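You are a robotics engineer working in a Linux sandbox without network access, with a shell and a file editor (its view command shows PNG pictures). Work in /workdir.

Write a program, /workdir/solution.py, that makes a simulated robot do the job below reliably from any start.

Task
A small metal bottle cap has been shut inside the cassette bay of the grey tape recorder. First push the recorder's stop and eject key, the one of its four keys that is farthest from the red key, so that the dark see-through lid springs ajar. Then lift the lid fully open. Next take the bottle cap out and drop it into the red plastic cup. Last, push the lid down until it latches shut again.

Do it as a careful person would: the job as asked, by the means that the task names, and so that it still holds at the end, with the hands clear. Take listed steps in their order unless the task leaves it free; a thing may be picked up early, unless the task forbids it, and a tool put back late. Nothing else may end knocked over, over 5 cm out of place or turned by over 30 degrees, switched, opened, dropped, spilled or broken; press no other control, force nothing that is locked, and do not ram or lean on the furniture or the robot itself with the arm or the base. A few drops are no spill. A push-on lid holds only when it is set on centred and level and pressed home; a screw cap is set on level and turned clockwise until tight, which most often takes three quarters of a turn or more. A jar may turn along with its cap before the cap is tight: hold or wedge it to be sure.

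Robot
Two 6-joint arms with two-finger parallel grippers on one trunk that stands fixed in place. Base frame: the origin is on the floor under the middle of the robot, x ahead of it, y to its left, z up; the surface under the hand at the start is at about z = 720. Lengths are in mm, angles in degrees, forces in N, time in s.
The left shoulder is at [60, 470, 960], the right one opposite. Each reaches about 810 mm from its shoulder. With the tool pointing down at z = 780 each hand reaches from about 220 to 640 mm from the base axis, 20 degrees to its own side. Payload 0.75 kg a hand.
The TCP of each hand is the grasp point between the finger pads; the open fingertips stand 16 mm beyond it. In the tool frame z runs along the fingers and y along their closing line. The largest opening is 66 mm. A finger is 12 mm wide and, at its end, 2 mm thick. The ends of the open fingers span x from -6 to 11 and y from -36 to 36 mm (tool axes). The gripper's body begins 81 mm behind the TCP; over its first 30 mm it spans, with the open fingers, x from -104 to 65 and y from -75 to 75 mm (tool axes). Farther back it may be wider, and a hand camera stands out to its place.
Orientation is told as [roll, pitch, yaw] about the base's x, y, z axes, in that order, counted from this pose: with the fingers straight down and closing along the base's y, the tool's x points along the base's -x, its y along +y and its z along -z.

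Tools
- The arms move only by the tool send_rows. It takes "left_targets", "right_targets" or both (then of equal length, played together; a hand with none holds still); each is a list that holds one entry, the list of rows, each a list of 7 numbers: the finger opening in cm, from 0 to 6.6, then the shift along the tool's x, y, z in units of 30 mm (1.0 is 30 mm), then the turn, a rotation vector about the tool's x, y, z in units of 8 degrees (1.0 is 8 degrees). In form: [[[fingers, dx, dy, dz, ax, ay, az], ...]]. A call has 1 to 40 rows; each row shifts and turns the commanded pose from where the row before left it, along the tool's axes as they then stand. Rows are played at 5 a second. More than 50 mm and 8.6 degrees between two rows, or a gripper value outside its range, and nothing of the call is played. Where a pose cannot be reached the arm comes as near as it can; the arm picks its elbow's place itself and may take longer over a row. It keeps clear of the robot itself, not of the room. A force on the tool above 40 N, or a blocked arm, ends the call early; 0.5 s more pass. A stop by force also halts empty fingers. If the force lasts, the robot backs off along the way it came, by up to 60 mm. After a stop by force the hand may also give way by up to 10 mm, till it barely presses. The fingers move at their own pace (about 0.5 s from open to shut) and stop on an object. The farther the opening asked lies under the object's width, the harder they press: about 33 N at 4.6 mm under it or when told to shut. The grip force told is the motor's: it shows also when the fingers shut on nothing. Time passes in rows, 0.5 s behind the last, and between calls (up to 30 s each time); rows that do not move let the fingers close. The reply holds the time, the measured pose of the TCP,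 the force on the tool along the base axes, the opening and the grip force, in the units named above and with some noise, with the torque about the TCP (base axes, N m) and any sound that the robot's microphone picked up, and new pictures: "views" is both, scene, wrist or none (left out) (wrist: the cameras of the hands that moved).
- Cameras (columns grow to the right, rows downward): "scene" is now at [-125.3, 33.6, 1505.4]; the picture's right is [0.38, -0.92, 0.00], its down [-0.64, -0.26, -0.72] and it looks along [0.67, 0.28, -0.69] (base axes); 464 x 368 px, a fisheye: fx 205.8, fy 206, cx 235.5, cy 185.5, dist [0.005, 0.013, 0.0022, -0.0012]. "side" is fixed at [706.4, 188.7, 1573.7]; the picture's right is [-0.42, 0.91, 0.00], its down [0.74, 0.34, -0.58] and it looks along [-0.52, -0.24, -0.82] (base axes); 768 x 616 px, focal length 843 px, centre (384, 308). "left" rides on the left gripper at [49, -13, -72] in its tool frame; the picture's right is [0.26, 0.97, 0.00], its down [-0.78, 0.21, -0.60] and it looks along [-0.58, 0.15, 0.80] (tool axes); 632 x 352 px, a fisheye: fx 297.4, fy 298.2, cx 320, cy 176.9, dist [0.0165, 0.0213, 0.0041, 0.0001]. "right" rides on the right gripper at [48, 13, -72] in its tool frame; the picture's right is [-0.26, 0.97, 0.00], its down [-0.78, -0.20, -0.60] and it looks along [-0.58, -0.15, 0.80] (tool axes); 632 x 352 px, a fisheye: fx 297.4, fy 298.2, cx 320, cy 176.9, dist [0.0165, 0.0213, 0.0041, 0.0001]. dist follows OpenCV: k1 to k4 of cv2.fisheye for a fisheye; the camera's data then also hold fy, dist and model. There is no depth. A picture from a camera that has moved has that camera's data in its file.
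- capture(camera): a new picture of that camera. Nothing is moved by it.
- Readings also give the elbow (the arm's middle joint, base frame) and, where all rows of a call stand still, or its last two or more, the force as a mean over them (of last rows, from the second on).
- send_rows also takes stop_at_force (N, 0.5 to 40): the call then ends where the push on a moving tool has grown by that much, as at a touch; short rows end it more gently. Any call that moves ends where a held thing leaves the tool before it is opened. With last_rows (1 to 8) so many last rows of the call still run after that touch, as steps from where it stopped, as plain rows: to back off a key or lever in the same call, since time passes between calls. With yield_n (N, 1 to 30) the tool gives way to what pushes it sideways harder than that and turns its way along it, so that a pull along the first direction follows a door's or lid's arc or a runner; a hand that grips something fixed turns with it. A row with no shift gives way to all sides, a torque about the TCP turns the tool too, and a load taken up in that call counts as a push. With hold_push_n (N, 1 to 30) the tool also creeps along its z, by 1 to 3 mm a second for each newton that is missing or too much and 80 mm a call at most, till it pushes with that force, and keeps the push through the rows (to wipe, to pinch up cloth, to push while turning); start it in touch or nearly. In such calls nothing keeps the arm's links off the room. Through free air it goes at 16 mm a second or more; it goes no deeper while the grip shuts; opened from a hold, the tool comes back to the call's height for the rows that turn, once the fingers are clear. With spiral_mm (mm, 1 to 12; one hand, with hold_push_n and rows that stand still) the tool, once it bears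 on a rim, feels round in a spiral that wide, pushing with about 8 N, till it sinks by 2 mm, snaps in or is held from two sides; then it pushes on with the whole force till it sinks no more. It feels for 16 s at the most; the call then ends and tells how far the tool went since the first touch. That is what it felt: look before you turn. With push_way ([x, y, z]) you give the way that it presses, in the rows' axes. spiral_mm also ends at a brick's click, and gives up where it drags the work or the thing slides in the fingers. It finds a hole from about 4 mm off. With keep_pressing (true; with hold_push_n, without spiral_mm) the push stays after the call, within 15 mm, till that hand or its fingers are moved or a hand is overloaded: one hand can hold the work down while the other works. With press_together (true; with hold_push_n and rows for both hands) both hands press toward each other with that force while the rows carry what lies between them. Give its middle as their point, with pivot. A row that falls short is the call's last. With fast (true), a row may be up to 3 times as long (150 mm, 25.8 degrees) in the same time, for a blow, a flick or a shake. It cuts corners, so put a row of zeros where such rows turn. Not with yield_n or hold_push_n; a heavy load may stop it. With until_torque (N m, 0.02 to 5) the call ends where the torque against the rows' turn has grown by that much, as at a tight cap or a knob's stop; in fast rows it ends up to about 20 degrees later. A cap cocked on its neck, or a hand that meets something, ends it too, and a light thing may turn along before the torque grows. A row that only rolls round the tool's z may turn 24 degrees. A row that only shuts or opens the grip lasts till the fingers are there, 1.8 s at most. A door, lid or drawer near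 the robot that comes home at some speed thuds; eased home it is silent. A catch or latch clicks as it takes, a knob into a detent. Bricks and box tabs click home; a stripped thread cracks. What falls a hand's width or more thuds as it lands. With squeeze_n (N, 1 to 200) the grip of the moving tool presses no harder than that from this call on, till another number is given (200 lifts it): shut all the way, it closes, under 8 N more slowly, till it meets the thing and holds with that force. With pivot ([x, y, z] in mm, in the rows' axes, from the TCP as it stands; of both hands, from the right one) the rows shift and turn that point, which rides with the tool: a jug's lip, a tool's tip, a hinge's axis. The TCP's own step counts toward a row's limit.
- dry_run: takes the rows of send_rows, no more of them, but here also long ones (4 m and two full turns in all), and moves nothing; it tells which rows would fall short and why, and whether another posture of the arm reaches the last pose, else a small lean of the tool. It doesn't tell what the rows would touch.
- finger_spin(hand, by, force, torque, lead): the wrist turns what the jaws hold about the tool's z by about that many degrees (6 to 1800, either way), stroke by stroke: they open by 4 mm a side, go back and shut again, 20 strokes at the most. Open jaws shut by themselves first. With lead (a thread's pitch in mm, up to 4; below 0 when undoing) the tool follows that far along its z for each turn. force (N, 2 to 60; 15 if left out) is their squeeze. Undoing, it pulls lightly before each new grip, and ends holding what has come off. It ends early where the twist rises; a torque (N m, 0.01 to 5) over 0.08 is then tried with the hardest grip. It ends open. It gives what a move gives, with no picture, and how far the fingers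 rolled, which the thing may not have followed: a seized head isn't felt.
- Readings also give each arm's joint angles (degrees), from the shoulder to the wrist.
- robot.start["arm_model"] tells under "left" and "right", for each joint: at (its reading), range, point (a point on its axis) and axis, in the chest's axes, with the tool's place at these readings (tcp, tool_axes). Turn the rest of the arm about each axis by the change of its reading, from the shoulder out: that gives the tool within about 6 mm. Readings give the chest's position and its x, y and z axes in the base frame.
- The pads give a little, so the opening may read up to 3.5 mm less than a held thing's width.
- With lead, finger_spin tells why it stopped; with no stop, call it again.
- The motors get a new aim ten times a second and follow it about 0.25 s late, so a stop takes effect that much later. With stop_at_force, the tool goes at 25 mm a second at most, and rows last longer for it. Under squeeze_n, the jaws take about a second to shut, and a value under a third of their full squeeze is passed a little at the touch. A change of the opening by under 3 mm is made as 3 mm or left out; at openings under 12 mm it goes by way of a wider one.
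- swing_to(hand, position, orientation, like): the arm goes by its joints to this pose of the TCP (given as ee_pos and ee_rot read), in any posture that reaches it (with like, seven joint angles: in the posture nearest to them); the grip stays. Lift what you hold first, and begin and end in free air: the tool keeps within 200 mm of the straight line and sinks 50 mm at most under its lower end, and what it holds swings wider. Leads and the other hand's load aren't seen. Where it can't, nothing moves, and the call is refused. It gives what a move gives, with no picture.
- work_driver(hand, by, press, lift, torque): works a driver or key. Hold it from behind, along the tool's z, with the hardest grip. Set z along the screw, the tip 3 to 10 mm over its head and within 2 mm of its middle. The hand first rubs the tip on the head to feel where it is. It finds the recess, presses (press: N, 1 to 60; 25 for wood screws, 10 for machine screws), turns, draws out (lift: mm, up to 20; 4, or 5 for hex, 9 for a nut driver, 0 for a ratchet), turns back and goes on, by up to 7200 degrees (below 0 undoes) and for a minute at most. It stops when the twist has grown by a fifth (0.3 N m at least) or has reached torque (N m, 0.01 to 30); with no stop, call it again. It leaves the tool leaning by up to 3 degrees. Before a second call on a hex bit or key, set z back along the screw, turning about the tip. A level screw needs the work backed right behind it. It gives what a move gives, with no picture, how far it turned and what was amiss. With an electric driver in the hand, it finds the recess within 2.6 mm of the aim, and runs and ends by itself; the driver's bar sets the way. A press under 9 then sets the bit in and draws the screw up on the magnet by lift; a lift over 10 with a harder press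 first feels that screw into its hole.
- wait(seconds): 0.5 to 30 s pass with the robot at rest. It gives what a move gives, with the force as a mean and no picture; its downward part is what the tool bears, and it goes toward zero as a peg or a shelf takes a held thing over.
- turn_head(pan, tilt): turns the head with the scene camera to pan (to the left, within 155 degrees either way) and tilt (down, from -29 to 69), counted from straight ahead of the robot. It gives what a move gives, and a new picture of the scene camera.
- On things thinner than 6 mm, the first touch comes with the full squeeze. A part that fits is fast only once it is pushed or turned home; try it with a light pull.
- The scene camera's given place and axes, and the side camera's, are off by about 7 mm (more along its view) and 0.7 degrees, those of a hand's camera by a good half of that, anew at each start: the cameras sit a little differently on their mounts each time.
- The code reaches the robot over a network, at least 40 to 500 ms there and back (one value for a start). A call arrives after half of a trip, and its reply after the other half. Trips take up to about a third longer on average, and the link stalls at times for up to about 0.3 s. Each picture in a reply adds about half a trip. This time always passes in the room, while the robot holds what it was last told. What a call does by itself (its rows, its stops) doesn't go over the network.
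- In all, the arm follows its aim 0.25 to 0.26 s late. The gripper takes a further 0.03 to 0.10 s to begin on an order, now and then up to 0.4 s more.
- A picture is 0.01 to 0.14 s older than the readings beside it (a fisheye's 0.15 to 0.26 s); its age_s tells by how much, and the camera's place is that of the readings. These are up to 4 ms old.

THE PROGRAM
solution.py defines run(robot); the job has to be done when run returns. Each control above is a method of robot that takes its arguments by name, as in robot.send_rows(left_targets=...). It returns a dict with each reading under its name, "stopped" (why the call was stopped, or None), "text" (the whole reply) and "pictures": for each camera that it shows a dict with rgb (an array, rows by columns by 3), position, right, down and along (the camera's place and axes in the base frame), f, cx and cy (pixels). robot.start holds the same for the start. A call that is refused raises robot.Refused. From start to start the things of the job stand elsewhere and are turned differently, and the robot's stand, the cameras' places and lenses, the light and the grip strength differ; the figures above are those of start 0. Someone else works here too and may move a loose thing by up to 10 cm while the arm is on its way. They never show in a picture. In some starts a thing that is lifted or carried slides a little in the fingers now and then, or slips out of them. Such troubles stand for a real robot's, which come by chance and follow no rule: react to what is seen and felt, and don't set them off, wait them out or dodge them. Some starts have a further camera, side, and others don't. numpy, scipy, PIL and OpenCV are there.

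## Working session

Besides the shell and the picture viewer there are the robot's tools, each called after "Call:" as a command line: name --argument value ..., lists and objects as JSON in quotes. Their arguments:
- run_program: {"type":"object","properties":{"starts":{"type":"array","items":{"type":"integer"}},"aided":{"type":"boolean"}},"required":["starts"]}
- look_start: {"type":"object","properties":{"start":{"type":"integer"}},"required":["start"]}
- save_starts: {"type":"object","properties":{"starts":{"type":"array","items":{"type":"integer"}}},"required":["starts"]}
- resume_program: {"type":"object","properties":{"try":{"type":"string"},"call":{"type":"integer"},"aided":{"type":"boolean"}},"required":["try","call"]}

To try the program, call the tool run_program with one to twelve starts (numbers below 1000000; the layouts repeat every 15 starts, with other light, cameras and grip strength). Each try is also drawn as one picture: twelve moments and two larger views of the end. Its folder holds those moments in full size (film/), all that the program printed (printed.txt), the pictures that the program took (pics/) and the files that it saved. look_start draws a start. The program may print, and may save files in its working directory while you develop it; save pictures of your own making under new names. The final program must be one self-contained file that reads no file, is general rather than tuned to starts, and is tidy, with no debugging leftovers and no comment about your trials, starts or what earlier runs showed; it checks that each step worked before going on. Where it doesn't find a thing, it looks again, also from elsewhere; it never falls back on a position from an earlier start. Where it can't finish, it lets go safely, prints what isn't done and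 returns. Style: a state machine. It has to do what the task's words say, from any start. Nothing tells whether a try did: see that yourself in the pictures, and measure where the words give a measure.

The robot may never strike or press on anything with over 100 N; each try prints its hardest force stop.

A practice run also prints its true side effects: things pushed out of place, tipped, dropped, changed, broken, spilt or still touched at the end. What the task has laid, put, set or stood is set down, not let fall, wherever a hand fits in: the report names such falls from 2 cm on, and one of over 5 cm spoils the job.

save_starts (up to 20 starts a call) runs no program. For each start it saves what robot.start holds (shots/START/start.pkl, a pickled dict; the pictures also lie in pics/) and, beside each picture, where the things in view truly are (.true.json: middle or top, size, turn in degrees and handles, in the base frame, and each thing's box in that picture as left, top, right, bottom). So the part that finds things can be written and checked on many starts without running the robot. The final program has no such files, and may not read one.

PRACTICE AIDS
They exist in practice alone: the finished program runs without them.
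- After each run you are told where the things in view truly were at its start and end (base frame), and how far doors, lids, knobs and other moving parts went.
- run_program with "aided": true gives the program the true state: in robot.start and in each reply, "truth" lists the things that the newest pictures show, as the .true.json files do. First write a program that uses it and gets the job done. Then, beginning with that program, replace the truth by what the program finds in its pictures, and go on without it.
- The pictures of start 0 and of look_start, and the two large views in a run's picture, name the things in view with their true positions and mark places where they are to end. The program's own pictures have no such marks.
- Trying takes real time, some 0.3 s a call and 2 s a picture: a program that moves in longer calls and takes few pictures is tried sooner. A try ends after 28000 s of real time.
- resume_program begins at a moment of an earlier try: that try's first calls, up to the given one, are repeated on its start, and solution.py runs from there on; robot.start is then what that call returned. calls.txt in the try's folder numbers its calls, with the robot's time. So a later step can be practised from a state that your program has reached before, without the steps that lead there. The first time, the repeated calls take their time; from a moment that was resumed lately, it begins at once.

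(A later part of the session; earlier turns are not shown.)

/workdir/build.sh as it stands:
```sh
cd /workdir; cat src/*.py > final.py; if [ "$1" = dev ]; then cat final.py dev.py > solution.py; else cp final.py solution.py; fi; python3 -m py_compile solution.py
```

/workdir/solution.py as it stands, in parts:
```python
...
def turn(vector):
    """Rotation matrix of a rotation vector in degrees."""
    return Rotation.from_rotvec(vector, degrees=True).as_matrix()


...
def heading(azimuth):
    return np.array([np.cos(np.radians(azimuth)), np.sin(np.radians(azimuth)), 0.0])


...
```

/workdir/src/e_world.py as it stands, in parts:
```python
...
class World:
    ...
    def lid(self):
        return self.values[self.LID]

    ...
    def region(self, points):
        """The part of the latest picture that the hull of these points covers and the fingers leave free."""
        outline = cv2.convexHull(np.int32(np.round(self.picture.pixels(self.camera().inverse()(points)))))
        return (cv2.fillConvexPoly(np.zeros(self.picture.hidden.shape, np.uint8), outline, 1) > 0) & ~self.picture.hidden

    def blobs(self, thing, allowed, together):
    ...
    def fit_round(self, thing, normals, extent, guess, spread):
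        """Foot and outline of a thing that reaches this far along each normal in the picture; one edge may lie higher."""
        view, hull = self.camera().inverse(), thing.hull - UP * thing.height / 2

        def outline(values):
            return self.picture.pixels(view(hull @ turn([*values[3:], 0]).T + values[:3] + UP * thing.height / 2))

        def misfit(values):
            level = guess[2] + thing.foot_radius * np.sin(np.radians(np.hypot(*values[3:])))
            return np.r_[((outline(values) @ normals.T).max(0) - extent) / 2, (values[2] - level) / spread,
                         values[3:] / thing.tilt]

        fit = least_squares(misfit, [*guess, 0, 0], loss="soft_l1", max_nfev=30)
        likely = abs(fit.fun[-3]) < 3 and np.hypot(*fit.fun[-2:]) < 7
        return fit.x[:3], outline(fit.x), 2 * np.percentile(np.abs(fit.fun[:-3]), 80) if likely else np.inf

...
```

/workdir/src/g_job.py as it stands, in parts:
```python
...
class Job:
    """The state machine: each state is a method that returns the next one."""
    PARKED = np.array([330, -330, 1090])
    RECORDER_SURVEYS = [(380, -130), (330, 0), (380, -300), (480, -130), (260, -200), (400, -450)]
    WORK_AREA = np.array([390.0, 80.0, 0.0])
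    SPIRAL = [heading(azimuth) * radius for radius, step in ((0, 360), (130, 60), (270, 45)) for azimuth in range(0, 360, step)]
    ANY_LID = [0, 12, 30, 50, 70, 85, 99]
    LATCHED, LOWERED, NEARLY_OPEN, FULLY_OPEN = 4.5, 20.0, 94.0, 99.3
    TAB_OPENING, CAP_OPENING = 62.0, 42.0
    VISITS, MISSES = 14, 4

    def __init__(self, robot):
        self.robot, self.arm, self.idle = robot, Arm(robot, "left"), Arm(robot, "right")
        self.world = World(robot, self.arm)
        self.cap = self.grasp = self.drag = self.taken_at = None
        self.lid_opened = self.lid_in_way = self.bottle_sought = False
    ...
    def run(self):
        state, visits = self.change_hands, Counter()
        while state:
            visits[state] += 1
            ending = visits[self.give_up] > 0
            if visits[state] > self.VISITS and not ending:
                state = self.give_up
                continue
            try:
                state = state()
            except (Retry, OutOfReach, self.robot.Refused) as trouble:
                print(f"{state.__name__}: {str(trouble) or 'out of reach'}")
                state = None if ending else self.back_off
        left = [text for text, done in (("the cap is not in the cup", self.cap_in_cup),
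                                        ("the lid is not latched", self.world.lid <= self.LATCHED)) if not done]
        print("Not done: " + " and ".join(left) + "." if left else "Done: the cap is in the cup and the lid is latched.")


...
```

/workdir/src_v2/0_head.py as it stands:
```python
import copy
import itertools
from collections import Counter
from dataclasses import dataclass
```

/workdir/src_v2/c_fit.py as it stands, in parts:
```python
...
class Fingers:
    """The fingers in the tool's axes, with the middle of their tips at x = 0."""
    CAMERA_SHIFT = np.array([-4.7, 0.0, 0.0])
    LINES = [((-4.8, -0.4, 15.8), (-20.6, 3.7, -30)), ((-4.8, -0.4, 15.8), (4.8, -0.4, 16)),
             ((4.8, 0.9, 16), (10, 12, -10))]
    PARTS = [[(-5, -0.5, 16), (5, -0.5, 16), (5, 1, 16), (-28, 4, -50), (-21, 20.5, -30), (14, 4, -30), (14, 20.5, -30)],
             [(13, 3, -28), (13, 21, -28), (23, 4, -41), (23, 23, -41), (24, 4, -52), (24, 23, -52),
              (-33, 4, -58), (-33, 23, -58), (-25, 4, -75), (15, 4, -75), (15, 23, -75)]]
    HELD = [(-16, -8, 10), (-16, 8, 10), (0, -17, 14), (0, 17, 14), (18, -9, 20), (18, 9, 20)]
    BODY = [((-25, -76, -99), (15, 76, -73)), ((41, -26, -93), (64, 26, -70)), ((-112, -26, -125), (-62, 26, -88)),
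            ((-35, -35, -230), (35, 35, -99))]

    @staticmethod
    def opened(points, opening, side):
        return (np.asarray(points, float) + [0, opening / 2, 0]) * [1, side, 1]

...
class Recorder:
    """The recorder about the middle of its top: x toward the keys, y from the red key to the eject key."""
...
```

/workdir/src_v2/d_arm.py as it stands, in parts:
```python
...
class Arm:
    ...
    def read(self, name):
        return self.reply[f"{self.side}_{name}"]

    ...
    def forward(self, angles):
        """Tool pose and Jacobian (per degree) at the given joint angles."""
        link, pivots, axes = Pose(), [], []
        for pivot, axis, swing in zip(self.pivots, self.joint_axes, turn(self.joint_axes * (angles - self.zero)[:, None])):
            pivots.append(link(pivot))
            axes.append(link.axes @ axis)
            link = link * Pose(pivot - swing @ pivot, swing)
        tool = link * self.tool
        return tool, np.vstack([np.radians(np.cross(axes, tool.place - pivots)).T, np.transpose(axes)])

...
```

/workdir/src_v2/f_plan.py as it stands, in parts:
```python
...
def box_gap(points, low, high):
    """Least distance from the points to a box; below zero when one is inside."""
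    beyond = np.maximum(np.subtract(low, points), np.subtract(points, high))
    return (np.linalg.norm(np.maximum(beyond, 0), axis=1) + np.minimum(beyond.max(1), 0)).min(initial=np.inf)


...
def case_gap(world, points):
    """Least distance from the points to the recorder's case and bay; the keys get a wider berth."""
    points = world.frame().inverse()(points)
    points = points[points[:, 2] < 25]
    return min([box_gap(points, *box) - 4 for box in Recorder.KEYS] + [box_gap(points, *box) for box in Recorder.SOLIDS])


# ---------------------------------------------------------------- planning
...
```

```bash
cd /workdir && python3 - <<'P'
def edit(p,*pairs):
    s=open(p).read()
    for a,b in pairs:
        assert s.count(a)==1,(a,s.count(a)); s=s.replace(a,b)
    open(p,'w').write(s)
edit('src/0_head.py',("import copy\n",'''"""Eject and open a tape recorder's lid, move the bottle cap from its bay into the red cup, and latch the lid.

The wrist camera fits an edge model of the recorder, which gives the recorder's place, the lid's angle and the
error in the hand's readings. Cap and cup are found by colour and outline. The state machine in Job picks each
step from what was last seen, so a step that fails, or a cap that slips, leads to a new look and a new attempt.
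Lengths are in mm, angles in degrees, forces in N.
"""
import copy
'''))
edit('src/c_fit.py',("""    PARTS = [[(-5, -0.5, 16), (5, -0.5, 16), (5, 1, 16), (-28, 4, -50), (-21, 20.5, -30), (14, 4, -30), (14, 20.5, -30)],
""","""    PARTS = [[(-5, -0.5, 16), (5, -0.5, 16), (5, 1, 16), (-28, 4, -50), (-21, 20.5, -30),
              (14, 4, -30), (14, 20.5, -30)],
"""))
edit('src/d_arm.py',("""        for pivot, axis, swing in zip(self.pivots, self.joint_axes, turn(self.joint_axes * (angles - self.zero)[:, None])):
""","""        swings = turn(self.joint_axes * (angles - self.zero)[:, None])
        for pivot, axis, swing in zip(self.pivots, self.joint_axes, swings):
"""))
edit('src/e_world.py',("""        return (cv2.fillConvexPoly(np.zeros(self.picture.hidden.shape, np.uint8), outline, 1) > 0) & ~self.picture.hidden
""","""        covered = cv2.fillConvexPoly(np.zeros(self.picture.hidden.shape, np.uint8), outline, 1)
        return (covered > 0) & ~self.picture.hidden
"""),('''"""Foot and outline of a thing that reaches this far along each normal in the picture; one edge may lie higher."""''',
'''"""Foot, outline and misfit of a thing that reaches this far along each normal in the picture."""'''))
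edit('src/f_plan.py',("""    return min([box_gap(points, *box) - 4 for box in Recorder.KEYS] + [box_gap(points, *box) for box in Recorder.SOLIDS])
""","""    return min([box_gap(points, *box) - 4 for box in Recorder.KEYS]
               + [box_gap(points, *box) for box in Recorder.SOLIDS])
"""))
edit('src/g_job.py',("""    SPIRAL = [heading(azimuth) * radius for radius, step in ((0, 360), (130, 60), (270, 45)) for azimuth in range(0, 360, step)]
""","""    SPIRAL = [heading(azimuth) * radius for radius, step in ((0, 360), (130, 60), (270, 45))
              for azimuth in range(0, 360, step)]
"""),("""        print("Not done: " + " and ".join(left) + "." if left else "Done: the cap is in the cup and the lid is latched.")
""","""        print(f"Not done: {' and '.join(left)}." if left else "Done: the cap is in the cup and the lid is latched.")
"""))
P
sh build.sh; awk 'length>120{print FILENAME": "FNR": "length}' solution.py
python3 - <<'P'
import ast,re,collections
s=open('/workdir/solution.py').read(); t=ast.parse(s)
names=set()
for n in ast.walk(t):
    if isinstance(n,(ast.FunctionDef,ast.ClassDef)): names.add(n.name)
    if isinstance(n,ast.Name) and isinstance(n.ctx,ast.Store): names.add(n.id)
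    if isinstance(n,ast.Attribute) and isinstance(n.ctx,ast.Store): names.add(n.attr)
    if isinstance(n,ast.arg): names.add(n.arg)
loads=collections.Counter()
for n in ast.walk(t):
    if isinstance(n,ast.Name) and isinstance(n.ctx,ast.Load): loads[n.id]+=1
    if isinstance(n,ast.Attribute) and isinstance(n.ctx,ast.Load): loads[n.attr]+=1
print([n for n in names if not loads[n]])
P
grep -n "#" solution.py; wc -l solution.py
```

```text
['__init__', '__mul__', '_', '__call__', 'RED_KEY']
22:# ---------------------------------------------------------------- geometry
77:# ---------------------------------------------------------------- pictures
175:# ---------------------------------------------------------------- edge fitting
278:# ---------------------------------------------------------------- shapes
363:# ---------------------------------------------------------------- the arm
522:# ---------------------------------------------------------------- what is known of the scene
908:# ---------------------------------------------------------------- room for the hand
954:# ---------------------------------------------------------------- planning
1101:# ---------------------------------------------------------------- the job
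1127:    # ---- moves and looks that the states share
1297:    # ---- states
1451:        if self.arm.width > 31:  # tips that bear on the ground need more force to slide
1534 solution.py
```

```bash
cd /workdir && sed -i '/RED_KEY = /d' src/c_fit.py && sh build.sh && grep -c . solution.py
```

```text
1277
```

Call:
run_program --starts '[20,21,22,23,24,25,26,27,28,29,30,31]'

```text
start 20: the program ran to its end; ended at 309 s after 130 calls; force stops 0; side effects: none; picture: runs/025_start20/film.png
truly, at the start (base frame, mm): tape stop and eject button middle [582.0, -79.0, 777.0], slid to -0.0 (shut 0.0, open 4.0); cassette lid middle [516.0, -130.0, 775.0], turned to -0.0 degrees (shut 0.0, open 100.0); plastic cup middle [348.0, 132.0, 770.0], turned 79.0 degrees; lid middle [370.0, 220.0, 930.0], turned 90.0 degrees; water bottle middle [370.0, 220.0, 826.0], turned 90.0 degrees; recorder plug middle [360.0, -10.0, 754.0], turned 90.0 degrees; recorder cord middle [476.0, 2.0, 733.0]; tape recorder middle [490.0, -130.0, 746.0], turned 90.0 degrees; tape rewind button middle [582.0, -113.0, 777.0], slid to -0.0 (shut 0.0, open 4.0); tape play button middle [582.0, -147.0, 777.0], slid to -0.0 (shut 0.0, open 4.0); tape record button middle [582.0, -181.0, 777.0], slid to -0.0 (shut 0.0, open 4.0); record cleaning mat middle [650.0, 135.0, 721.0], turned 90.0 degrees; headphones middle [516.0, -385.0, 758.0], turned -90.0 degrees
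truly, at the end (base frame, mm): tape stop and eject button middle [581.0, -96.0, 777.0], slid to -0.0 (shut 0.0, open 4.0); cassette lid middle [514.0, -145.0, 775.0], turned to -0.0 degrees (shut 0.0, open 100.0); plastic cup middle [348.0, 130.0, 770.0], turned 79.0 degrees; lid middle [370.0, 220.0, 930.0], turned 90.0 degrees; tape play button middle [579.0, -164.0, 777.0], slid to -0.0 (shut 0.0, open 4.0); tape rewind button middle [580.0, -130.0, 777.0], slid to -0.0 (shut 0.0, open 4.0); tape record button middle [578.0, -198.0, 777.0], slid to -0.0 (shut 0.0, open 4.0); tape recorder middle [488.0, -145.0, 746.0], turned 89.0 degrees; recorder plug middle [360.0, -10.0, 754.0], turned 90.0 degrees; recorder cord middle [477.0, -7.0, 732.0]; headphones middle [516.0, -385.0, 758.0], turned -90.0 degrees; water bottle middle [370.0, 220.0, 826.0], turned 90.0 degrees; cassette middle [715.0, -250.0, 725.0], turned 107.0 degrees; cassette middle [740.0, -110.0, 725.0], turned 81.0 degrees; record cleaning mat middle [650.0, 135.0, 721.0], turned 90.0 degrees; sponge middle [730.0, -400.0, 736.0]
truly, parts that move: tape stop and eject button slides from 0 (shut) to 4 (open) mm: -0 at the start, -0 to 3.7 on the way, -0 at the end; cassette lid turns from 0 (shut) to 100 (open) degrees: -0 at the start, -0 to 100 on the way, -0 at the end; tape rewind button slides from 0 (shut) to 4 (open) mm: -0 at the start, -0 to -0 on the way, -0 at the end; tape play button slides from 0 (shut) to 4 (open) mm: -0 at the start, -0 to -0 on the way, -0 at the end; tape record button slides from 0 (shut) to 4 (open) mm: -0 at the start, -0 to -0 on the way, -0 at the end
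take_cap: the cap has left the fingers
take_cap: the fingers missed the cap
Done: the cap is in the cup and the lid is latched.

start 21: the program ran to its end; ended at 179 s after 72 calls; force stops 0; side effects: none; picture: runs/025_start21/film.png
truly, at the start (base frame, mm): tape stop and eject button middle [582.0, -79.0, 777.0], slid to -0.0 (shut 0.0, open 4.0); cassette lid middle [516.0, -130.0, 775.0], turned to -0.0 degrees (shut 0.0, open 100.0); plastic cup middle [347.0, 119.0, 770.0], turned 109.0 degrees; lid middle [370.0, 220.0, 930.0], turned 90.0 degrees; water bottle middle [370.0, 220.0, 826.0], turned 90.0 degrees; tape recorder middle [490.0, -130.0, 746.0], turned 90.0 degrees; recorder plug middle [360.0, -10.0, 754.0], turned 90.0 degrees; tape record button middle [582.0, -181.0, 777.0], slid to -0.0 (shut 0.0, open 4.0); tape play button middle [582.0, -147.0, 777.0], slid to -0.0 (shut 0.0, open 4.0); headphones middle [516.0, -385.0, 758.0], turned -90.0 degrees; tape rewind button middle [582.0, -113.0, 777.0], slid to -0.0 (shut 0.0, open 4.0); recorder cord middle [476.0, 2.0, 733.0]; flight case plug middle [360.0, -500.0, 754.0], turned 90.0 degrees
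truly, at the end (base frame, mm): tape stop and eject button middle [582.0, -79.0, 777.0], slid to -0.0 (shut 0.0, open 4.0); cassette lid middle [516.0, -130.0, 775.0], turned to -0.0 degrees (shut 0.0, open 100.0); plastic cup middle [347.0, 119.0, 770.0], turned 109.0 degrees; lid middle [370.0, 220.0, 930.0], turned 90.0 degrees; tape rewind button middle [582.0, -113.0, 777.0], slid to -0.0 (shut 0.0, open 4.0); tape play button middle [582.0, -147.0, 777.0], slid to -0.0 (shut 0.0, open 4.0); tape record button middle [582.0, -181.0, 777.0], slid to -0.0 (shut 0.0, open 4.0); tape recorder middle [490.0, -130.0, 746.0], turned 90.0 degrees; recorder plug middle [360.0, -10.0, 754.0], turned 90.0 degrees; recorder cord middle [475.0, 2.0, 733.0]; water bottle middle [370.0, 220.0, 826.0], turned 90.0 degrees; headphones middle [516.0, -385.0, 758.0], turned -90.0 degrees; cassette middle [740.0, -110.0, 725.0], turned 81.0 degrees; cassette middle [715.0, -250.0, 725.0], turned 107.0 degrees; record cleaning mat middle [650.0, 135.0, 721.0], turned 90.0 degrees; sponge middle [730.0, -400.0, 736.0]
truly, parts that move: tape stop and eject button slides from 0 (shut) to 4 (open) mm: -0 at the start, -0 to 3.9 on the way, -0 at the end; cassette lid turns from 0 (shut) to 100 (open) degrees: -0 at the start, -0 to 100 on the way, -0 at the end; tape record button slides from 0 (shut) to 4 (open) mm: -0 at the start, -0 to -0 on the way, -0 at the end; tape play button slides from 0 (shut) to 4 (open) mm: -0 at the start, -0 to -0 on the way, -0 at the end; tape rewind button slides from 0 (shut) to 4 (open) mm: -0 at the start, -0 to -0 on the way, -0 at the end
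Done: the cap is in the cup and the lid is latched.

start 22: the program ran to its end; ended at 213 s after 77 calls; force stops 0; side effects: none; picture: runs/025_start22/film.png
truly, at the start (base frame, mm): tape stop and eject button middle [532.0, -129.0, 777.0], slid to -0.0 (shut 0.0, open 4.0); cassette lid middle [466.0, -180.0, 775.0], turned to -0.0 degrees (shut 0.0, open 100.0); plastic cup middle [299.0, 54.0, 770.0], turned 1.0 degrees; lid middle [320.0, 170.0, 930.0], turned 90.0 degrees; water bottle middle [320.0, 170.0, 826.0], turned 90.0 degrees; recorder plug middle [310.0, -60.0, 754.0], turned 90.0 degrees; tape recorder middle [440.0, -180.0, 746.0], turned 90.0 degrees; tape record button middle [532.0, -231.0, 777.0], slid to -0.0 (shut 0.0, open 4.0); tape play button middle [532.0, -197.0, 777.0], slid to -0.0 (shut 0.0, open 4.0); recorder cord middle [426.0, -48.0, 733.0]; tape rewind button middle [532.0, -163.0, 777.0], slid to -0.0 (shut 0.0, open 4.0); headphones middle [466.0, -435.0, 758.0], turned -90.0 degrees; flight case plug middle [310.0, -550.0, 754.0], turned 90.0 degrees
truly, at the end (base frame, mm): tape stop and eject button middle [532.0, -129.0, 777.0], slid to -0.0 (shut 0.0, open 4.0); cassette lid middle [466.0, -180.0, 775.0], turned to -0.0 degrees (shut 0.0, open 100.0); plastic cup middle [299.0, 53.0, 770.0], turned 0.0 degrees; tape rewind button middle [532.0, -163.0, 777.0], slid to -0.0 (shut 0.0, open 4.0); tape play button middle [532.0, -197.0, 777.0], slid to -0.0 (shut 0.0, open 4.0); tape record button middle [532.0, -231.0, 777.0], slid to -0.0 (shut 0.0, open 4.0); tape recorder middle [440.0, -180.0, 746.0], turned 90.0 degrees; lid middle [320.0, 170.0, 930.0], turned 90.0 degrees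; recorder plug middle [310.0, -60.0, 754.0], turned 90.0 degrees; recorder cord middle [426.0, -48.0, 733.0]; headphones middle [466.0, -435.0, 758.0], turned -90.0 degrees; water bottle middle [320.0, 170.0, 826.0], turned 90.0 degrees; cassette middle [690.0, -160.0, 725.0], turned 81.0 degrees; cassette middle [665.0, -300.0, 725.0], turned 107.0 degrees; record cleaning mat middle [600.0, 85.0, 721.0], turned 90.0 degrees; sponge middle [680.0, -450.0, 736.0]
truly, parts that move: tape stop and eject button slides from 0 (shut) to 4 (open) mm: -0 at the start, -0 to 3.9 on the way, -0 at the end; cassette lid turns from 0 (shut) to 100 (open) degrees: -0 at the start, -0 to 100 on the way, -0 at the end; tape record button slides from 0 (shut) to 4 (open) mm: -0 at the start, -0 to -0 on the way, -0 at the end; tape play button slides from 0 (shut) to 4 (open) mm: -0 at the start, -0 to -0 on the way, -0 at the end; tape rewind button slides from 0 (shut) to 4 (open) mm: -0 at the start, -0 to -0 on the way, -0 at the end
Done: the cap is in the cup and the lid is latched.

start 23: the program ran to its end; ended at 188 s after 77 calls; force stops 0; side effects: none; picture: runs/025_start23/film.png
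truly, at the start (base frame, mm): tape stop and eject button middle [532.0, -79.0, 777.0], slid to -0.0 (shut 0.0, open 4.0); cassette lid middle [466.0, -130.0, 775.0], turned to -0.0 degrees (shut 0.0, open 100.0); plastic cup middle [331.0, 91.0, 770.0], turned -102.0 degrees; lid middle [320.0, 220.0, 930.0], turned 90.0 degrees; water bottle middle [320.0, 220.0, 826.0], turned 90.0 degrees; recorder plug middle [310.0, -10.0, 754.0], turned 90.0 degrees; recorder cord middle [426.0, 2.0, 733.0]; tape recorder middle [440.0, -130.0, 746.0], turned 90.0 degrees; tape record button middle [532.0, -181.0, 777.0], slid to -0.0 (shut 0.0, open 4.0); tape play button middle [532.0, -147.0, 777.0], slid to -0.0 (shut 0.0, open 4.0); tape rewind button middle [532.0, -113.0, 777.0], slid to -0.0 (shut 0.0, open 4.0); headphones middle [466.0, -385.0, 758.0], turned -90.0 degrees
truly, at the end (base frame, mm): tape stop and eject button middle [532.0, -79.0, 777.0], slid to -0.0 (shut 0.0, open 4.0); cassette lid middle [466.0, -130.0, 775.0], turned to -0.0 degrees (shut 0.0, open 100.0); plastic cup middle [331.0, 91.0, 770.0], turned -102.0 degrees; lid middle [320.0, 220.0, 930.0], turned 90.0 degrees; tape rewind button middle [532.0, -113.0, 777.0], slid to -0.0 (shut 0.0, open 4.0); tape play button middle [532.0, -147.0, 777.0], slid to -0.0 (shut 0.0, open 4.0); tape record button middle [532.0, -181.0, 777.0], slid to -0.0 (shut 0.0, open 4.0); tape recorder middle [440.0, -130.0, 746.0], turned 90.0 degrees; recorder plug middle [310.0, -10.0, 754.0], turned 90.0 degrees; recorder cord middle [426.0, 2.0, 733.0]; water bottle middle [320.0, 220.0, 826.0], turned 90.0 degrees; headphones middle [466.0, -385.0, 758.0], turned -90.0 degrees; cassette middle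 [690.0, -110.0, 725.0], turned 81.0 degrees; cassette middle [665.0, -250.0, 725.0], turned 107.0 degrees; record cleaning mat middle [600.0, 135.0, 721.0], turned 90.0 degrees; sponge middle [680.0, -400.0, 736.0]
truly, parts that move: tape stop and eject button slides from 0 (shut) to 4 (open) mm: -0 at the start, -0 to 3.9 on the way, -0 at the end; cassette lid turns from 0 (shut) to 100 (open) degrees: -0 at the start, -0 to 99.9 on the way, -0 at the end; tape record button slides from 0 (shut) to 4 (open) mm: -0 at the start, -0 to -0 on the way, -0 at the end; tape play button slides from 0 (shut) to 4 (open) mm: -0 at the start, -0 to -0 on the way, -0 at the end; tape rewind button slides from 0 (shut) to 4 (open) mm: -0 at the start, -0 to -0 on the way, -0 at the end
Done: the cap is in the cup and the lid is latched.

start 24: the program ran to its end; ended at 178 s after 72 calls; force stops 0; side effects: none; picture: runs/025_start24/film.png
truly, at the start (base frame, mm): tape stop and eject button middle [532.0, -79.0, 777.0], slid to -0.0 (shut 0.0, open 4.0); cassette lid middle [466.0, -130.0, 775.0], turned to -0.0 degrees (shut 0.0, open 100.0); plastic cup middle [358.0, 113.0, 770.0], turned -39.0 degrees; lid middle [320.0, 220.0, 930.0], turned 90.0 degrees; water bottle middle [320.0, 220.0, 826.0], turned 90.0 degrees; recorder plug middle [310.0, -10.0, 754.0], turned 90.0 degrees; recorder cord middle [426.0, 3.0, 733.0]; tape recorder middle [440.0, -130.0, 746.0], turned 90.0 degrees; tape rewind button middle [532.0, -113.0, 777.0], slid to -0.0 (shut 0.0, open 4.0); tape play button middle [532.0, -147.0, 777.0], slid to -0.0 (shut 0.0, open 4.0); record cleaning mat middle [600.0, 135.0, 721.0], turned 90.0 degrees;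 tape record button middle [532.0, -181.0, 777.0], slid to -0.0 (shut 0.0, open 4.0); headphones middle [466.0, -385.0, 758.0], turned -90.0 degrees
truly, at the end (base frame, mm): tape stop and eject button middle [531.0, -78.0, 777.0], slid to -0.0 (shut 0.0, open 4.0); cassette lid middle [466.0, -129.0, 775.0], turned to 0.6 degrees (shut 0.0, open 100.0); plastic cup middle [358.0, 113.0, 770.0], turned -39.0 degrees; lid middle [320.0, 220.0, 930.0], turned 90.0 degrees; tape rewind button middle [532.0, -112.0, 777.0], slid to -0.0 (shut 0.0, open 4.0); tape play button middle [532.0, -146.0, 777.0], slid to -0.0 (shut 0.0, open 4.0); tape record button middle [532.0, -180.0, 777.0], slid to -0.0 (shut 0.0, open 4.0); tape recorder middle [440.0, -130.0, 746.0], turned 90.0 degrees; recorder plug middle [310.0, -10.0, 754.0], turned 90.0 degrees; recorder cord middle [425.0, 3.0, 733.0]; water bottle middle [320.0, 220.0, 826.0], turned 90.0 degrees; headphones middle [466.0, -385.0, 758.0], turned -90.0 degrees; cassette middle [690.0, -110.0, 725.0], turned 81.0 degrees; cassette middle [665.0, -250.0, 725.0], turned 107.0 degrees; record cleaning mat middle [600.0, 135.0, 721.0], turned 90.0 degrees; sponge middle [680.0, -400.0, 736.0]
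truly, parts that move: tape stop and eject button slides from 0 (shut) to 4 (open) mm: -0 at the start, -0 to 3.9 on the way, -0 at the end; cassette lid turns from 0 (shut) to 100 (open) degrees: -0 at the start, -0 to 100 on the way, 0.6 at the end; tape rewind button slides from 0 (shut) to 4 (open) mm: -0 at the start, -0 to -0 on the way, -0 at the end; tape play button slides from 0 (shut) to 4 (open) mm: -0 at the start, -0 to -0 on the way, -0 at the end; tape record button slides from 0 (shut) to 4 (open) mm: -0 at the start, -0 to -0 on the way, -0 at the end
Done: the cap is in the cup and the lid is latched.

start 25: the program ran to its end; ended at 167 s after 72 calls; force stops 0; side effects: none; picture: runs/025_start25/film.png
truly, at the start (base frame, mm): tape stop and eject button middle [532.0, -79.0, 777.0], slid to -0.0 (shut 0.0, open 4.0); cassette lid middle [466.0, -130.0, 775.0], turned to -0.0 degrees (shut 0.0, open 100.0); plastic cup middle [370.0, 97.0, 770.0], turned 92.0 degrees; lid middle [320.0, 220.0, 930.0], turned 90.0 degrees; water bottle middle [320.0, 220.0, 826.0], turned 90.0 degrees; recorder plug middle [310.0, -10.0, 754.0], turned 90.0 degrees; recorder cord middle [426.0, 2.0, 733.0]; tape recorder middle [440.0, -130.0, 746.0], turned 90.0 degrees; tape record button middle [532.0, -181.0, 777.0], slid to -0.0 (shut 0.0, open 4.0); tape play button middle [532.0, -147.0, 777.0], slid to -0.0 (shut 0.0, open 4.0); tape rewind button middle [532.0, -113.0, 777.0], slid to -0.0 (shut 0.0, open 4.0); headphones middle [466.0, -385.0, 758.0], turned -90.0 degrees
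truly, at the end (base frame, mm): tape stop and eject button middle [531.0, -79.0, 777.0], slid to -0.0 (shut 0.0, open 4.0); cassette lid middle [466.0, -130.0, 775.0], turned to -0.0 degrees (shut 0.0, open 100.0); plastic cup middle [370.0, 97.0, 770.0], turned 92.0 degrees; lid middle [320.0, 220.0, 930.0], turned 90.0 degrees; tape rewind button middle [532.0, -113.0, 777.0], slid to -0.0 (shut 0.0, open 4.0); tape play button middle [532.0, -147.0, 777.0], slid to -0.0 (shut 0.0, open 4.0); tape record button middle [532.0, -181.0, 777.0], slid to -0.0 (shut 0.0, open 4.0); tape recorder middle [440.0, -130.0, 746.0], turned 90.0 degrees; recorder plug middle [310.0, -10.0, 754.0], turned 90.0 degrees; recorder cord middle [425.0, 2.0, 733.0]; water bottle middle [320.0, 220.0, 826.0], turned 90.0 degrees; headphones middle [466.0, -385.0, 758.0], turned -90.0 degrees; cassette middle [690.0, -110.0, 725.0], turned 81.0 degrees; cassette middle [665.0, -250.0, 725.0], turned 107.0 degrees; record cleaning mat middle [600.0, 135.0, 721.0], turned 90.0 degrees; sponge middle [680.0, -400.0, 736.0]
truly, parts that move: tape stop and eject button slides from 0 (shut) to 4 (open) mm: -0 at the start, -0 to 4 on the way, -0 at the end; cassette lid turns from 0 (shut) to 100 (open) degrees: -0 at the start, -0 to 100 on the way, -0 at the end; tape record button slides from 0 (shut) to 4 (open) mm: -0 at the start, -0 to -0 on the way, -0 at the end; tape play button slides from 0 (shut) to 4 (open) mm: -0 at the start, -0 to -0 on the way, -0 at the end; tape rewind button slides from 0 (shut) to 4 (open) mm: -0 at the start, -0 to -0 on the way, -0 at the end
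Done: the cap is in the cup and the lid is latched.

start 26: the program ran to its end; ended at 173 s after 72 calls; force stops 0; side effects: none; picture: runs/025_start26/film.png
truly, at the start (base frame, mm): tape stop and eject button middle [532.0, -129.0, 777.0], slid to -0.0 (shut 0.0, open 4.0); cassette lid middle [466.0, -180.0, 775.0], turned to -0.0 degrees (shut 0.0, open 100.0); plastic cup middle [397.0, 71.0, 770.0], turned -7.0 degrees; lid middle [320.0, 170.0, 930.0], turned 90.0 degrees; water bottle middle [320.0, 170.0, 826.0], turned 90.0 degrees; recorder plug middle [310.0, -60.0, 754.0], turned 90.0 degrees; recorder cord middle [426.0, -48.0, 733.0]; tape recorder middle [440.0, -180.0, 746.0], turned 90.0 degrees; tape record button middle [532.0, -231.0, 777.0], slid to -0.0 (shut 0.0, open 4.0); tape play button middle [532.0, -197.0, 777.0], slid to -0.0 (shut 0.0, open 4.0); tape rewind button middle [532.0, -163.0, 777.0], slid to -0.0 (shut 0.0, open 4.0); headphones middle [466.0, -435.0, 758.0], turned -90.0 degrees; record cleaning mat middle [600.0, 85.0, 721.0], turned 90.0 degrees; flight case plug middle [310.0, -550.0, 754.0], turned 90.0 degrees
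truly, at the end (base frame, mm): tape stop and eject button middle [532.0, -129.0, 777.0], slid to -0.0 (shut 0.0, open 4.0); cassette lid middle [466.0, -180.0, 775.0], turned to -0.0 degrees (shut 0.0, open 100.0); plastic cup middle [397.0, 71.0, 770.0], turned -7.0 degrees; tape rewind button middle [532.0, -163.0, 777.0], slid to -0.0 (shut 0.0, open 4.0); tape play button middle [532.0, -197.0, 777.0], slid to -0.0 (shut 0.0, open 4.0); tape record button middle [532.0, -231.0, 777.0], slid to -0.0 (shut 0.0, open 4.0); tape recorder middle [440.0, -180.0, 746.0], turned 90.0 degrees; lid middle [320.0, 170.0, 930.0], turned 90.0 degrees; recorder plug middle [310.0, -60.0, 754.0], turned 90.0 degrees; recorder cord middle [425.0, -48.0, 733.0]; headphones middle [466.0, -435.0, 758.0], turned -90.0 degrees; water bottle middle [320.0, 170.0, 826.0], turned 90.0 degrees; cassette middle [690.0, -160.0, 725.0], turned 81.0 degrees; cassette middle [665.0, -300.0, 725.0], turned 107.0 degrees; record cleaning mat middle [600.0, 85.0, 721.0], turned 90.0 degrees; sponge middle [680.0, -450.0, 736.0]
truly, parts that move: tape stop and eject button slides from 0 (shut) to 4 (open) mm: -0 at the start, -0 to 4 on the way, -0 at the end; cassette lid turns from 0 (shut) to 100 (open) degrees: -0 at the start, -0 to 100 on the way, -0 at the end; tape record button slides from 0 (shut) to 4 (open) mm: -0 at the start, -0 to -0 on the way, -0 at the end; tape play button slides from 0 (shut) to 4 (open) mm: -0 at the start, -0 to -0 on the way, -0 at the end; tape rewind button slides from 0 (shut) to 4 (open) mm: -0 at the start, -0 to -0 on the way, -0 at the end
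Done: the cap is in the cup and the lid is latched.

start 27: the program ran to its end; ended at 207 s after 86 calls; force stops 0; side effects: none; picture: runs/025_start27/film.png
truly, at the start (base frame, mm): tape stop and eject button middle [582.0, -129.0, 777.0], slid to -0.0 (shut 0.0, open 4.0); cassette lid middle [516.0, -180.0, 775.0], turned to -0.0 degrees (shut 0.0, open 100.0); plastic cup middle [421.0, 73.0, 770.0], turned -133.0 degrees; lid middle [370.0, 170.0, 930.0], turned 90.0 degrees; water bottle middle [370.0, 170.0, 826.0], turned 90.0 degrees; recorder plug middle [360.0, -60.0, 754.0], turned 90.0 degrees; recorder cord middle [476.0, -48.0, 733.0]; headphones middle [516.0, -435.0, 758.0], turned -90.0 degrees; tape recorder middle [490.0, -180.0, 746.0], turned 90.0 degrees; tape record button middle [582.0, -231.0, 777.0], slid to -0.0 (shut 0.0, open 4.0); tape rewind button middle [582.0, -163.0, 777.0], slid to -0.0 (shut 0.0, open 4.0); flight case plug middle [360.0, -550.0, 754.0], turned 90.0 degrees; tape play button middle [582.0, -197.0, 777.0], slid to -0.0 (shut 0.0, open 4.0)
truly, at the end (base frame, mm): tape stop and eject button middle [582.0, -129.0, 777.0], slid to -0.0 (shut 0.0, open 4.0); cassette lid middle [516.0, -180.0, 775.0], turned to -0.0 degrees (shut 0.0, open 100.0); plastic cup middle [421.0, 72.0, 770.0], turned -133.0 degrees; tape rewind button middle [582.0, -163.0, 777.0], slid to -0.0 (shut 0.0, open 4.0); tape play button middle [582.0, -197.0, 777.0], slid to -0.0 (shut 0.0, open 4.0); tape record button middle [582.0, -231.0, 777.0], slid to -0.0 (shut 0.0, open 4.0); tape recorder middle [490.0, -180.0, 746.0], turned 90.0 degrees; lid middle [370.0, 170.0, 930.0], turned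 90.0 degrees; recorder plug middle [360.0, -60.0, 754.0], turned 90.0 degrees; recorder cord middle [476.0, -48.0, 733.0]; headphones middle [516.0, -435.0, 758.0], turned -90.0 degrees; water bottle middle [370.0, 170.0, 826.0], turned 90.0 degrees; cassette middle [740.0, -160.0, 725.0], turned 81.0 degrees; cassette middle [715.0, -300.0, 725.0], turned 107.0 degrees; record cleaning mat middle [650.0, 85.0, 721.0], turned 90.0 degrees; sponge middle [730.0, -450.0, 736.0]
truly, parts that move: tape stop and eject button slides from 0 (shut) to 4 (open) mm: -0 at the start, -0 to 3.5 on the way, -0 at the end; cassette lid turns from 0 (shut) to 100 (open) degrees: -0 at the start, -0 to 100 on the way, -0 at the end; tape record button slides from 0 (shut) to 4 (open) mm: -0 at the start, -0 to -0 on the way, -0 at the end; tape rewind button slides from 0 (shut) to 4 (open) mm: -0 at the start, -0 to -0 on the way, -0 at the end; tape play button slides from 0 (shut) to 4 (open) mm: -0 at the start, -0 to -0 on the way, -0 at the end
Done: the cap is in the cup and the lid is latched.

start 28: the program ran to its end; ended at 178 s after 72 calls; force stops 0; side effects: none; picture: runs/025_start28/film.png
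truly, at the start (base frame, mm): tape stop and eject button middle [532.0, -29.0, 777.0], slid to -0.0 (shut 0.0, open 4.0); cassette lid middle [466.0, -80.0, 775.0], turned to -0.0 degrees (shut 0.0, open 100.0); plastic cup middle [392.0, 119.0, 770.0], turned 86.0 degrees; lid middle [320.0, 270.0, 930.0], turned 90.0 degrees; water bottle middle [320.0, 270.0, 826.0], turned 90.0 degrees; recorder plug middle [310.0, 40.0, 754.0], turned 90.0 degrees; recorder cord middle [426.0, 52.0, 733.0]; tape recorder middle [440.0, -80.0, 746.0], turned 90.0 degrees; tape rewind button middle [532.0, -63.0, 777.0], slid to -0.0 (shut 0.0, open 4.0); tape play button middle [532.0, -97.0, 777.0], slid to -0.0 (shut 0.0, open 4.0); tape record button middle [532.0, -131.0, 777.0], slid to -0.0 (shut 0.0, open 4.0); record cleaning mat middle [600.0, 185.0, 721.0], turned 90.0 degrees; headphones middle [466.0, -335.0, 758.0], turned -90.0 degrees
truly, at the end (base frame, mm): tape stop and eject button middle [532.0, -29.0, 777.0], slid to -0.0 (shut 0.0, open 4.0); cassette lid middle [466.0, -80.0, 775.0], turned to 0.6 degrees (shut 0.0, open 100.0); plastic cup middle [392.0, 119.0, 770.0], turned 86.0 degrees; lid middle [320.0, 270.0, 930.0], turned 90.0 degrees; tape rewind button middle [532.0, -63.0, 777.0], slid to -0.0 (shut 0.0, open 4.0); tape play button middle [532.0, -97.0, 777.0], slid to -0.0 (shut 0.0, open 4.0); tape record button middle [532.0, -131.0, 777.0], slid to -0.0 (shut 0.0, open 4.0); tape recorder middle [440.0, -80.0, 746.0], turned 90.0 degrees; recorder plug middle [310.0, 40.0, 754.0], turned 90.0 degrees; recorder cord middle [426.0, 52.0, 733.0]; water bottle middle [320.0, 270.0, 826.0], turned 90.0 degrees; headphones middle [466.0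, -335.0, 758.0], turned -90.0 degrees; cassette middle [690.0, -60.0, 725.0], turned 81.0 degrees; cassette middle [665.0, -200.0, 725.0], turned 107.0 degrees; record cleaning mat middle [600.0, 185.0, 721.0], turned 90.0 degrees; sponge middle [680.0, -350.0, 736.0]
truly, parts that move: tape stop and eject button slides from 0 (shut) to 4 (open) mm: -0 at the start, -0 to 4 on the way, -0 at the end; cassette lid turns from 0 (shut) to 100 (open) degrees: -0 at the start, -0 to 100 on the way, 0.6 at the end; tape rewind button slides from 0 (shut) to 4 (open) mm: -0 at the start, -0 to -0 on the way, -0 at the end; tape play button slides from 0 (shut) to 4 (open) mm: -0 at the start, -0 to -0 on the way, -0 at the end; tape record button slides from 0 (shut) to 4 (open) mm: -0 at the start, -0 to -0 on the way, -0 at the end
Done: the cap is in the cup and the lid is latched.

start 29: the program ran to its end; ended at 179 s after 72 calls; force stops 0; side effects: none; picture: runs/025_start29/film.png
truly, at the start (base frame, mm): tape stop and eject button middle [582.0, -129.0, 777.0], slid to -0.0 (shut 0.0, open 4.0); cassette lid middle [516.0, -180.0, 775.0], turned to -0.0 degrees (shut 0.0, open 100.0); plastic cup middle [352.0, 54.0, 770.0], turned -110.0 degrees; lid middle [370.0, 170.0, 930.0], turned 90.0 degrees; water bottle middle [370.0, 170.0, 826.0], turned 90.0 degrees; recorder plug middle [360.0, -60.0, 754.0], turned 90.0 degrees; recorder cord middle [476.0, -48.0, 733.0]; tape recorder middle [490.0, -180.0, 746.0], turned 90.0 degrees; tape record button middle [582.0, -231.0, 777.0], slid to -0.0 (shut 0.0, open 4.0); headphones middle [516.0, -435.0, 758.0], turned -90.0 degrees; tape rewind button middle [582.0, -163.0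, 777.0], slid to -0.0 (shut 0.0, open 4.0); tape play button middle [582.0, -197.0, 777.0], slid to -0.0 (shut 0.0, open 4.0); record cleaning mat middle [650.0, 85.0, 721.0], turned 90.0 degrees; flight case plug middle [360.0, -550.0, 754.0], turned 90.0 degrees
truly, at the end (base frame, mm): tape stop and eject button middle [581.0, -129.0, 777.0], slid to -0.0 (shut 0.0, open 4.0); cassette lid middle [516.0, -180.0, 775.0], turned to -0.0 degrees (shut 0.0, open 100.0); plastic cup middle [352.0, 54.0, 770.0], turned -110.0 degrees; tape rewind button middle [582.0, -163.0, 777.0], slid to -0.0 (shut 0.0, open 4.0); tape play button middle [582.0, -197.0, 777.0], slid to -0.0 (shut 0.0, open 4.0); tape record button middle [582.0, -231.0, 777.0], slid to -0.0 (shut 0.0, open 4.0); tape recorder middle [490.0, -180.0, 746.0], turned 90.0 degrees; lid middle [370.0, 170.0, 930.0], turned 90.0 degrees; recorder plug middle [360.0, -60.0, 754.0], turned 90.0 degrees; recorder cord middle [475.0, -48.0, 733.0]; headphones middle [516.0, -435.0, 758.0], turned -90.0 degrees; water bottle middle [370.0, 170.0, 826.0], turned 90.0 degrees; cassette middle [740.0, -160.0, 725.0], turned 81.0 degrees; cassette middle [715.0, -300.0, 725.0], turned 107.0 degrees; record cleaning mat middle [650.0, 85.0, 721.0], turned 90.0 degrees; sponge middle [730.0, -450.0, 736.0]
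truly, parts that move: tape stop and eject button slides from 0 (shut) to 4 (open) mm: -0 at the start, -0 to 3.7 on the way, -0 at the end; cassette lid turns from 0 (shut) to 100 (open) degrees: -0 at the start, -0 to 100 on the way, -0 at the end; tape record button slides from 0 (shut) to 4 (open) mm: -0 at the start, -0 to -0 on the way, -0 at the end; tape rewind button slides from 0 (shut) to 4 (open) mm: -0 at the start, -0 to -0 on the way, -0 at the end; tape play button slides from 0 (shut) to 4 (open) mm: -0 at the start, -0 to -0 on the way, -0 at the end
Done: the cap is in the cup and the lid is latched.

start 30: the program ran to its end; ended at 228 s after 98 calls; force stops 0; side effects: none; picture: runs/025_start30/film.png
truly, at the start (base frame, mm): tape stop and eject button middle [532.0, -79.0, 777.0], slid to -0.0 (shut 0.0, open 4.0); cassette lid middle [466.0, -130.0, 775.0], turned to -0.0 degrees (shut 0.0, open 100.0); plastic cup middle [311.0, 112.0, 770.0], turned 136.0 degrees; lid middle [320.0, 220.0, 930.0], turned 90.0 degrees; recorder plug middle [310.0, -10.0, 754.0], turned 90.0 degrees; water bottle middle [320.0, 220.0, 826.0], turned 90.0 degrees; tape recorder middle [440.0, -130.0, 746.0], turned 90.0 degrees; tape record button middle [532.0, -181.0, 777.0], slid to -0.0 (shut 0.0, open 4.0); tape play button middle [532.0, -147.0, 777.0], slid to -0.0 (shut 0.0, open 4.0); tape rewind button middle [532.0, -113.0, 777.0], slid to -0.0 (shut 0.0, open 4.0); recorder cord middle [426.0, 2.0, 733.0]; headphones middle [466.0, -385.0, 758.0], turned -90.0 degrees; flight case plug middle [310.0, -500.0, 754.0], turned 90.0 degrees
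truly, at the end (base frame, mm): tape stop and eject button middle [532.0, -79.0, 777.0], slid to -0.0 (shut 0.0, open 4.0); cassette lid middle [466.0, -130.0, 775.0], turned to -0.0 degrees (shut 0.0, open 100.0); plastic cup middle [311.0, 112.0, 770.0], turned 136.0 degrees; lid middle [320.0, 220.0, 930.0], turned 90.0 degrees; tape rewind button middle [532.0, -113.0, 777.0], slid to -0.0 (shut 0.0, open 4.0); tape play button middle [532.0, -147.0, 777.0], slid to -0.0 (shut 0.0, open 4.0); tape record button middle [532.0, -181.0, 777.0], slid to -0.0 (shut 0.0, open 4.0); tape recorder middle [440.0, -130.0, 746.0], turned 90.0 degrees; recorder plug middle [310.0, -10.0, 754.0], turned 90.0 degrees; recorder cord middle [425.0, 2.0, 733.0]; water bottle middle [320.0, 220.0, 826.0], turned 90.0 degrees; headphones middle [466.0, -385.0, 758.0], turned -90.0 degrees; cassette middle [690.0, -110.0, 725.0], turned 81.0 degrees; cassette middle [665.0, -250.0, 725.0], turned 107.0 degrees; record cleaning mat middle [600.0, 135.0, 721.0], turned 90.0 degrees; sponge middle [680.0, -400.0, 736.0]
truly, parts that move: tape stop and eject button slides from 0 (shut) to 4 (open) mm: -0 at the start, -0 to 3.9 on the way, -0 at the end; cassette lid turns from 0 (shut) to 100 (open) degrees: -0 at the start, -0 to 100 on the way, -0 at the end; tape record button slides from 0 (shut) to 4 (open) mm: -0 at the start, -0 to -0 on the way, -0 at the end; tape play button slides from 0 (shut) to 4 (open) mm: -0 at the start, -0 to -0 on the way, -0 at the end; tape rewind button slides from 0 (shut) to 4 (open) mm: -0 at the start, -0 to -0 on the way, -0 at the end
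take_cap: the cap has left the fingers
Done: the cap is in the cup and the lid is latched.

start 31: the program ran to its end; ended at 202 s after 73 calls; force stops 0; side effects: none; picture: runs/025_start31/film.png
truly, at the start (base frame, mm): tape stop and eject button middle [582.0, -129.0, 777.0], slid to -0.0 (shut 0.0, open 4.0); cassette lid middle [516.0, -180.0, 775.0], turned to -0.0 degrees (shut 0.0, open 100.0); plastic cup middle [321.0, 56.0, 770.0], turned -172.0 degrees; lid middle [370.0, 170.0, 930.0], turned 90.0 degrees; water bottle middle [370.0, 170.0, 826.0], turned 90.0 degrees; recorder plug middle [360.0, -60.0, 754.0], turned 90.0 degrees; recorder cord middle [476.0, -47.0, 733.0]; tape recorder middle [490.0, -180.0, 746.0], turned 90.0 degrees; headphones middle [516.0, -435.0, 758.0], turned -90.0 degrees; tape record button middle [582.0, -231.0, 777.0], slid to -0.0 (shut 0.0, open 4.0)
truly, at the end (base frame, mm): tape stop and eject button middle [580.0, -130.0, 777.0], slid to -0.0 (shut 0.0, open 4.0); cassette lid middle [514.0, -180.0, 775.0], turned to 0.4 degrees (shut 0.0, open 100.0); plastic cup middle [321.0, 56.0, 770.0], turned -172.0 degrees; tape rewind button middle [580.0, -164.0, 777.0], slid to -0.0 (shut 0.0, open 4.0); tape play button middle [580.0, -198.0, 777.0], slid to -0.0 (shut 0.0, open 4.0); tape record button middle [580.0, -232.0, 777.0], slid to -0.0 (shut 0.0, open 4.0); tape recorder middle [488.0, -180.0, 746.0], turned 90.0 degrees; lid middle [370.0, 170.0, 930.0], turned 90.0 degrees; recorder plug middle [360.0, -60.0, 754.0], turned 90.0 degrees; recorder cord middle [475.0, -48.0, 733.0]; headphones middle [516.0, -435.0, 758.0], turned -90.0 degrees; water bottle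 middle [370.0, 170.0, 826.0], turned 90.0 degrees; cassette middle [740.0, -160.0, 725.0], turned 81.0 degrees; cassette middle [715.0, -300.0, 725.0], turned 107.0 degrees; record cleaning mat middle [650.0, 85.0, 721.0], turned 90.0 degrees; sponge middle [730.0, -450.0, 736.0]
truly, parts that move: tape stop and eject button slides from 0 (shut) to 4 (open) mm: -0 at the start, -0 to 3.3 on the way, -0 at the end; cassette lid turns from 0 (shut) to 100 (open) degrees: -0 at the start, -0 to 100 on the way, 0.4 at the end; tape record button slides from 0 (shut) to 4 (open) mm: -0 at the start, -0 to -0 on the way, -0 at the end; tape rewind button slides from 0 (shut) to 4 (open) mm: -0 at the start, -0 to -0 on the way, -0 at the end; tape play button slides from 0 (shut) to 4 (open) mm: -0 at the start, -0 to -0 on the way, -0 at the end
Done: the cap is in the cup and the lid is latched.
```

```bash
cd /workdir; ls runs/025_start21/pics | tr '\n' ' '; echo; cat runs/025_start21/calls.txt | tail -16; cat mont.py; cat runs/025_start21/pics/$(ls runs/025_start21/pics | grep json | tail -1)
```

```text
000_left.json 000_left.png 000_right.json 000_right.png 000_scene.json 000_scene.png 000_side.json 000_side.png 005_right.json 005_right.png 007_right.json 007_right.png 010_right.json 010_right.png 013_right.json 013_right.png 016_right.json 016_right.png 018_right.json 018_right.png 022_right.json 022_right.png 025_right.json 025_right.png 030_right.json 030_right.png 034_right.json 034_right.png 037_right.json 037_right.png 039_right.json 039_right.png 049_right.json 049_right.png 052_right.json 052_right.png 057_right.json 057_right.png 060_right.json 060_right.png 062_right.json 062_right.png 065_right.json 065_right.png 067_right.json 067_right.png 074_right.json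 074_right.png 076_right.json 076_right.png 082_right.json 082_right.png 085_right.json 085_right.png 093_right.json 093_right.png 
57 136.4 s send_rows
58 136.7 s capture
59 138.6 s send_rows
60 140.4 s send_rows
61 142.7 s send_rows
62 146.0 s send_rows
63 146.2 s capture
64 154.2 s send_rows
65 154.5 s capture
66 162.7 s send_rows
67 168.3 s send_rows
68 170.3 s send_rows
69 172.5 s send_rows
70 174.8 s send_rows
71 175.0 s capture
72 178.4 s send_rows
import sys,numpy as np
from PIL import Image, ImageDraw
def mont(files,out,cols=3,scale=1.0,labels=None):
    ims=[Image.open(f).convert('RGB') if isinstance(f,str) else Image.fromarray(f) for f in files]
    ims=[i.resize((int(i.width*scale),int(i.height*scale)),Image.LANCZOS) for i in ims]
    w=max(i.width for i in ims);h=max(i.height for i in ims)
    rows=(len(ims)+cols-1)//cols
    M=Image.new('RGB',(w*cols,h*rows))
    d=ImageDraw.Draw(M)
    for k,i in enumerate(ims):
        M.paste(i,((k%cols)*w,(k//cols)*h))
        lab=labels[k] if labels else (files[k][-40:] if isinstance(files[k],str) else str(k))
        d.text(((k%cols)*w+2,(k//cols)*h+2),lab,fill=(255,255,0))
    M.save(out)
if __name__=='__main__':
    mont(sys.argv[4:],sys.argv[1],int(sys.argv[2]),float(sys.argv[3]))
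{"position": [423.2, -113.2, 974.7], "right": [0.2339, 0.972, -0.0212], "down": [0.6343, -0.1361, 0.761], "along": [0.7369, -0.1915, -0.6484], "f": 297.4, "cx": 320.0, "cy": 176.9, "fy": 298.2, "dist": [0.0165, 0.0213, 0.0041, 0.0001], "model": "fisheye", "age_s": 0.226}
```

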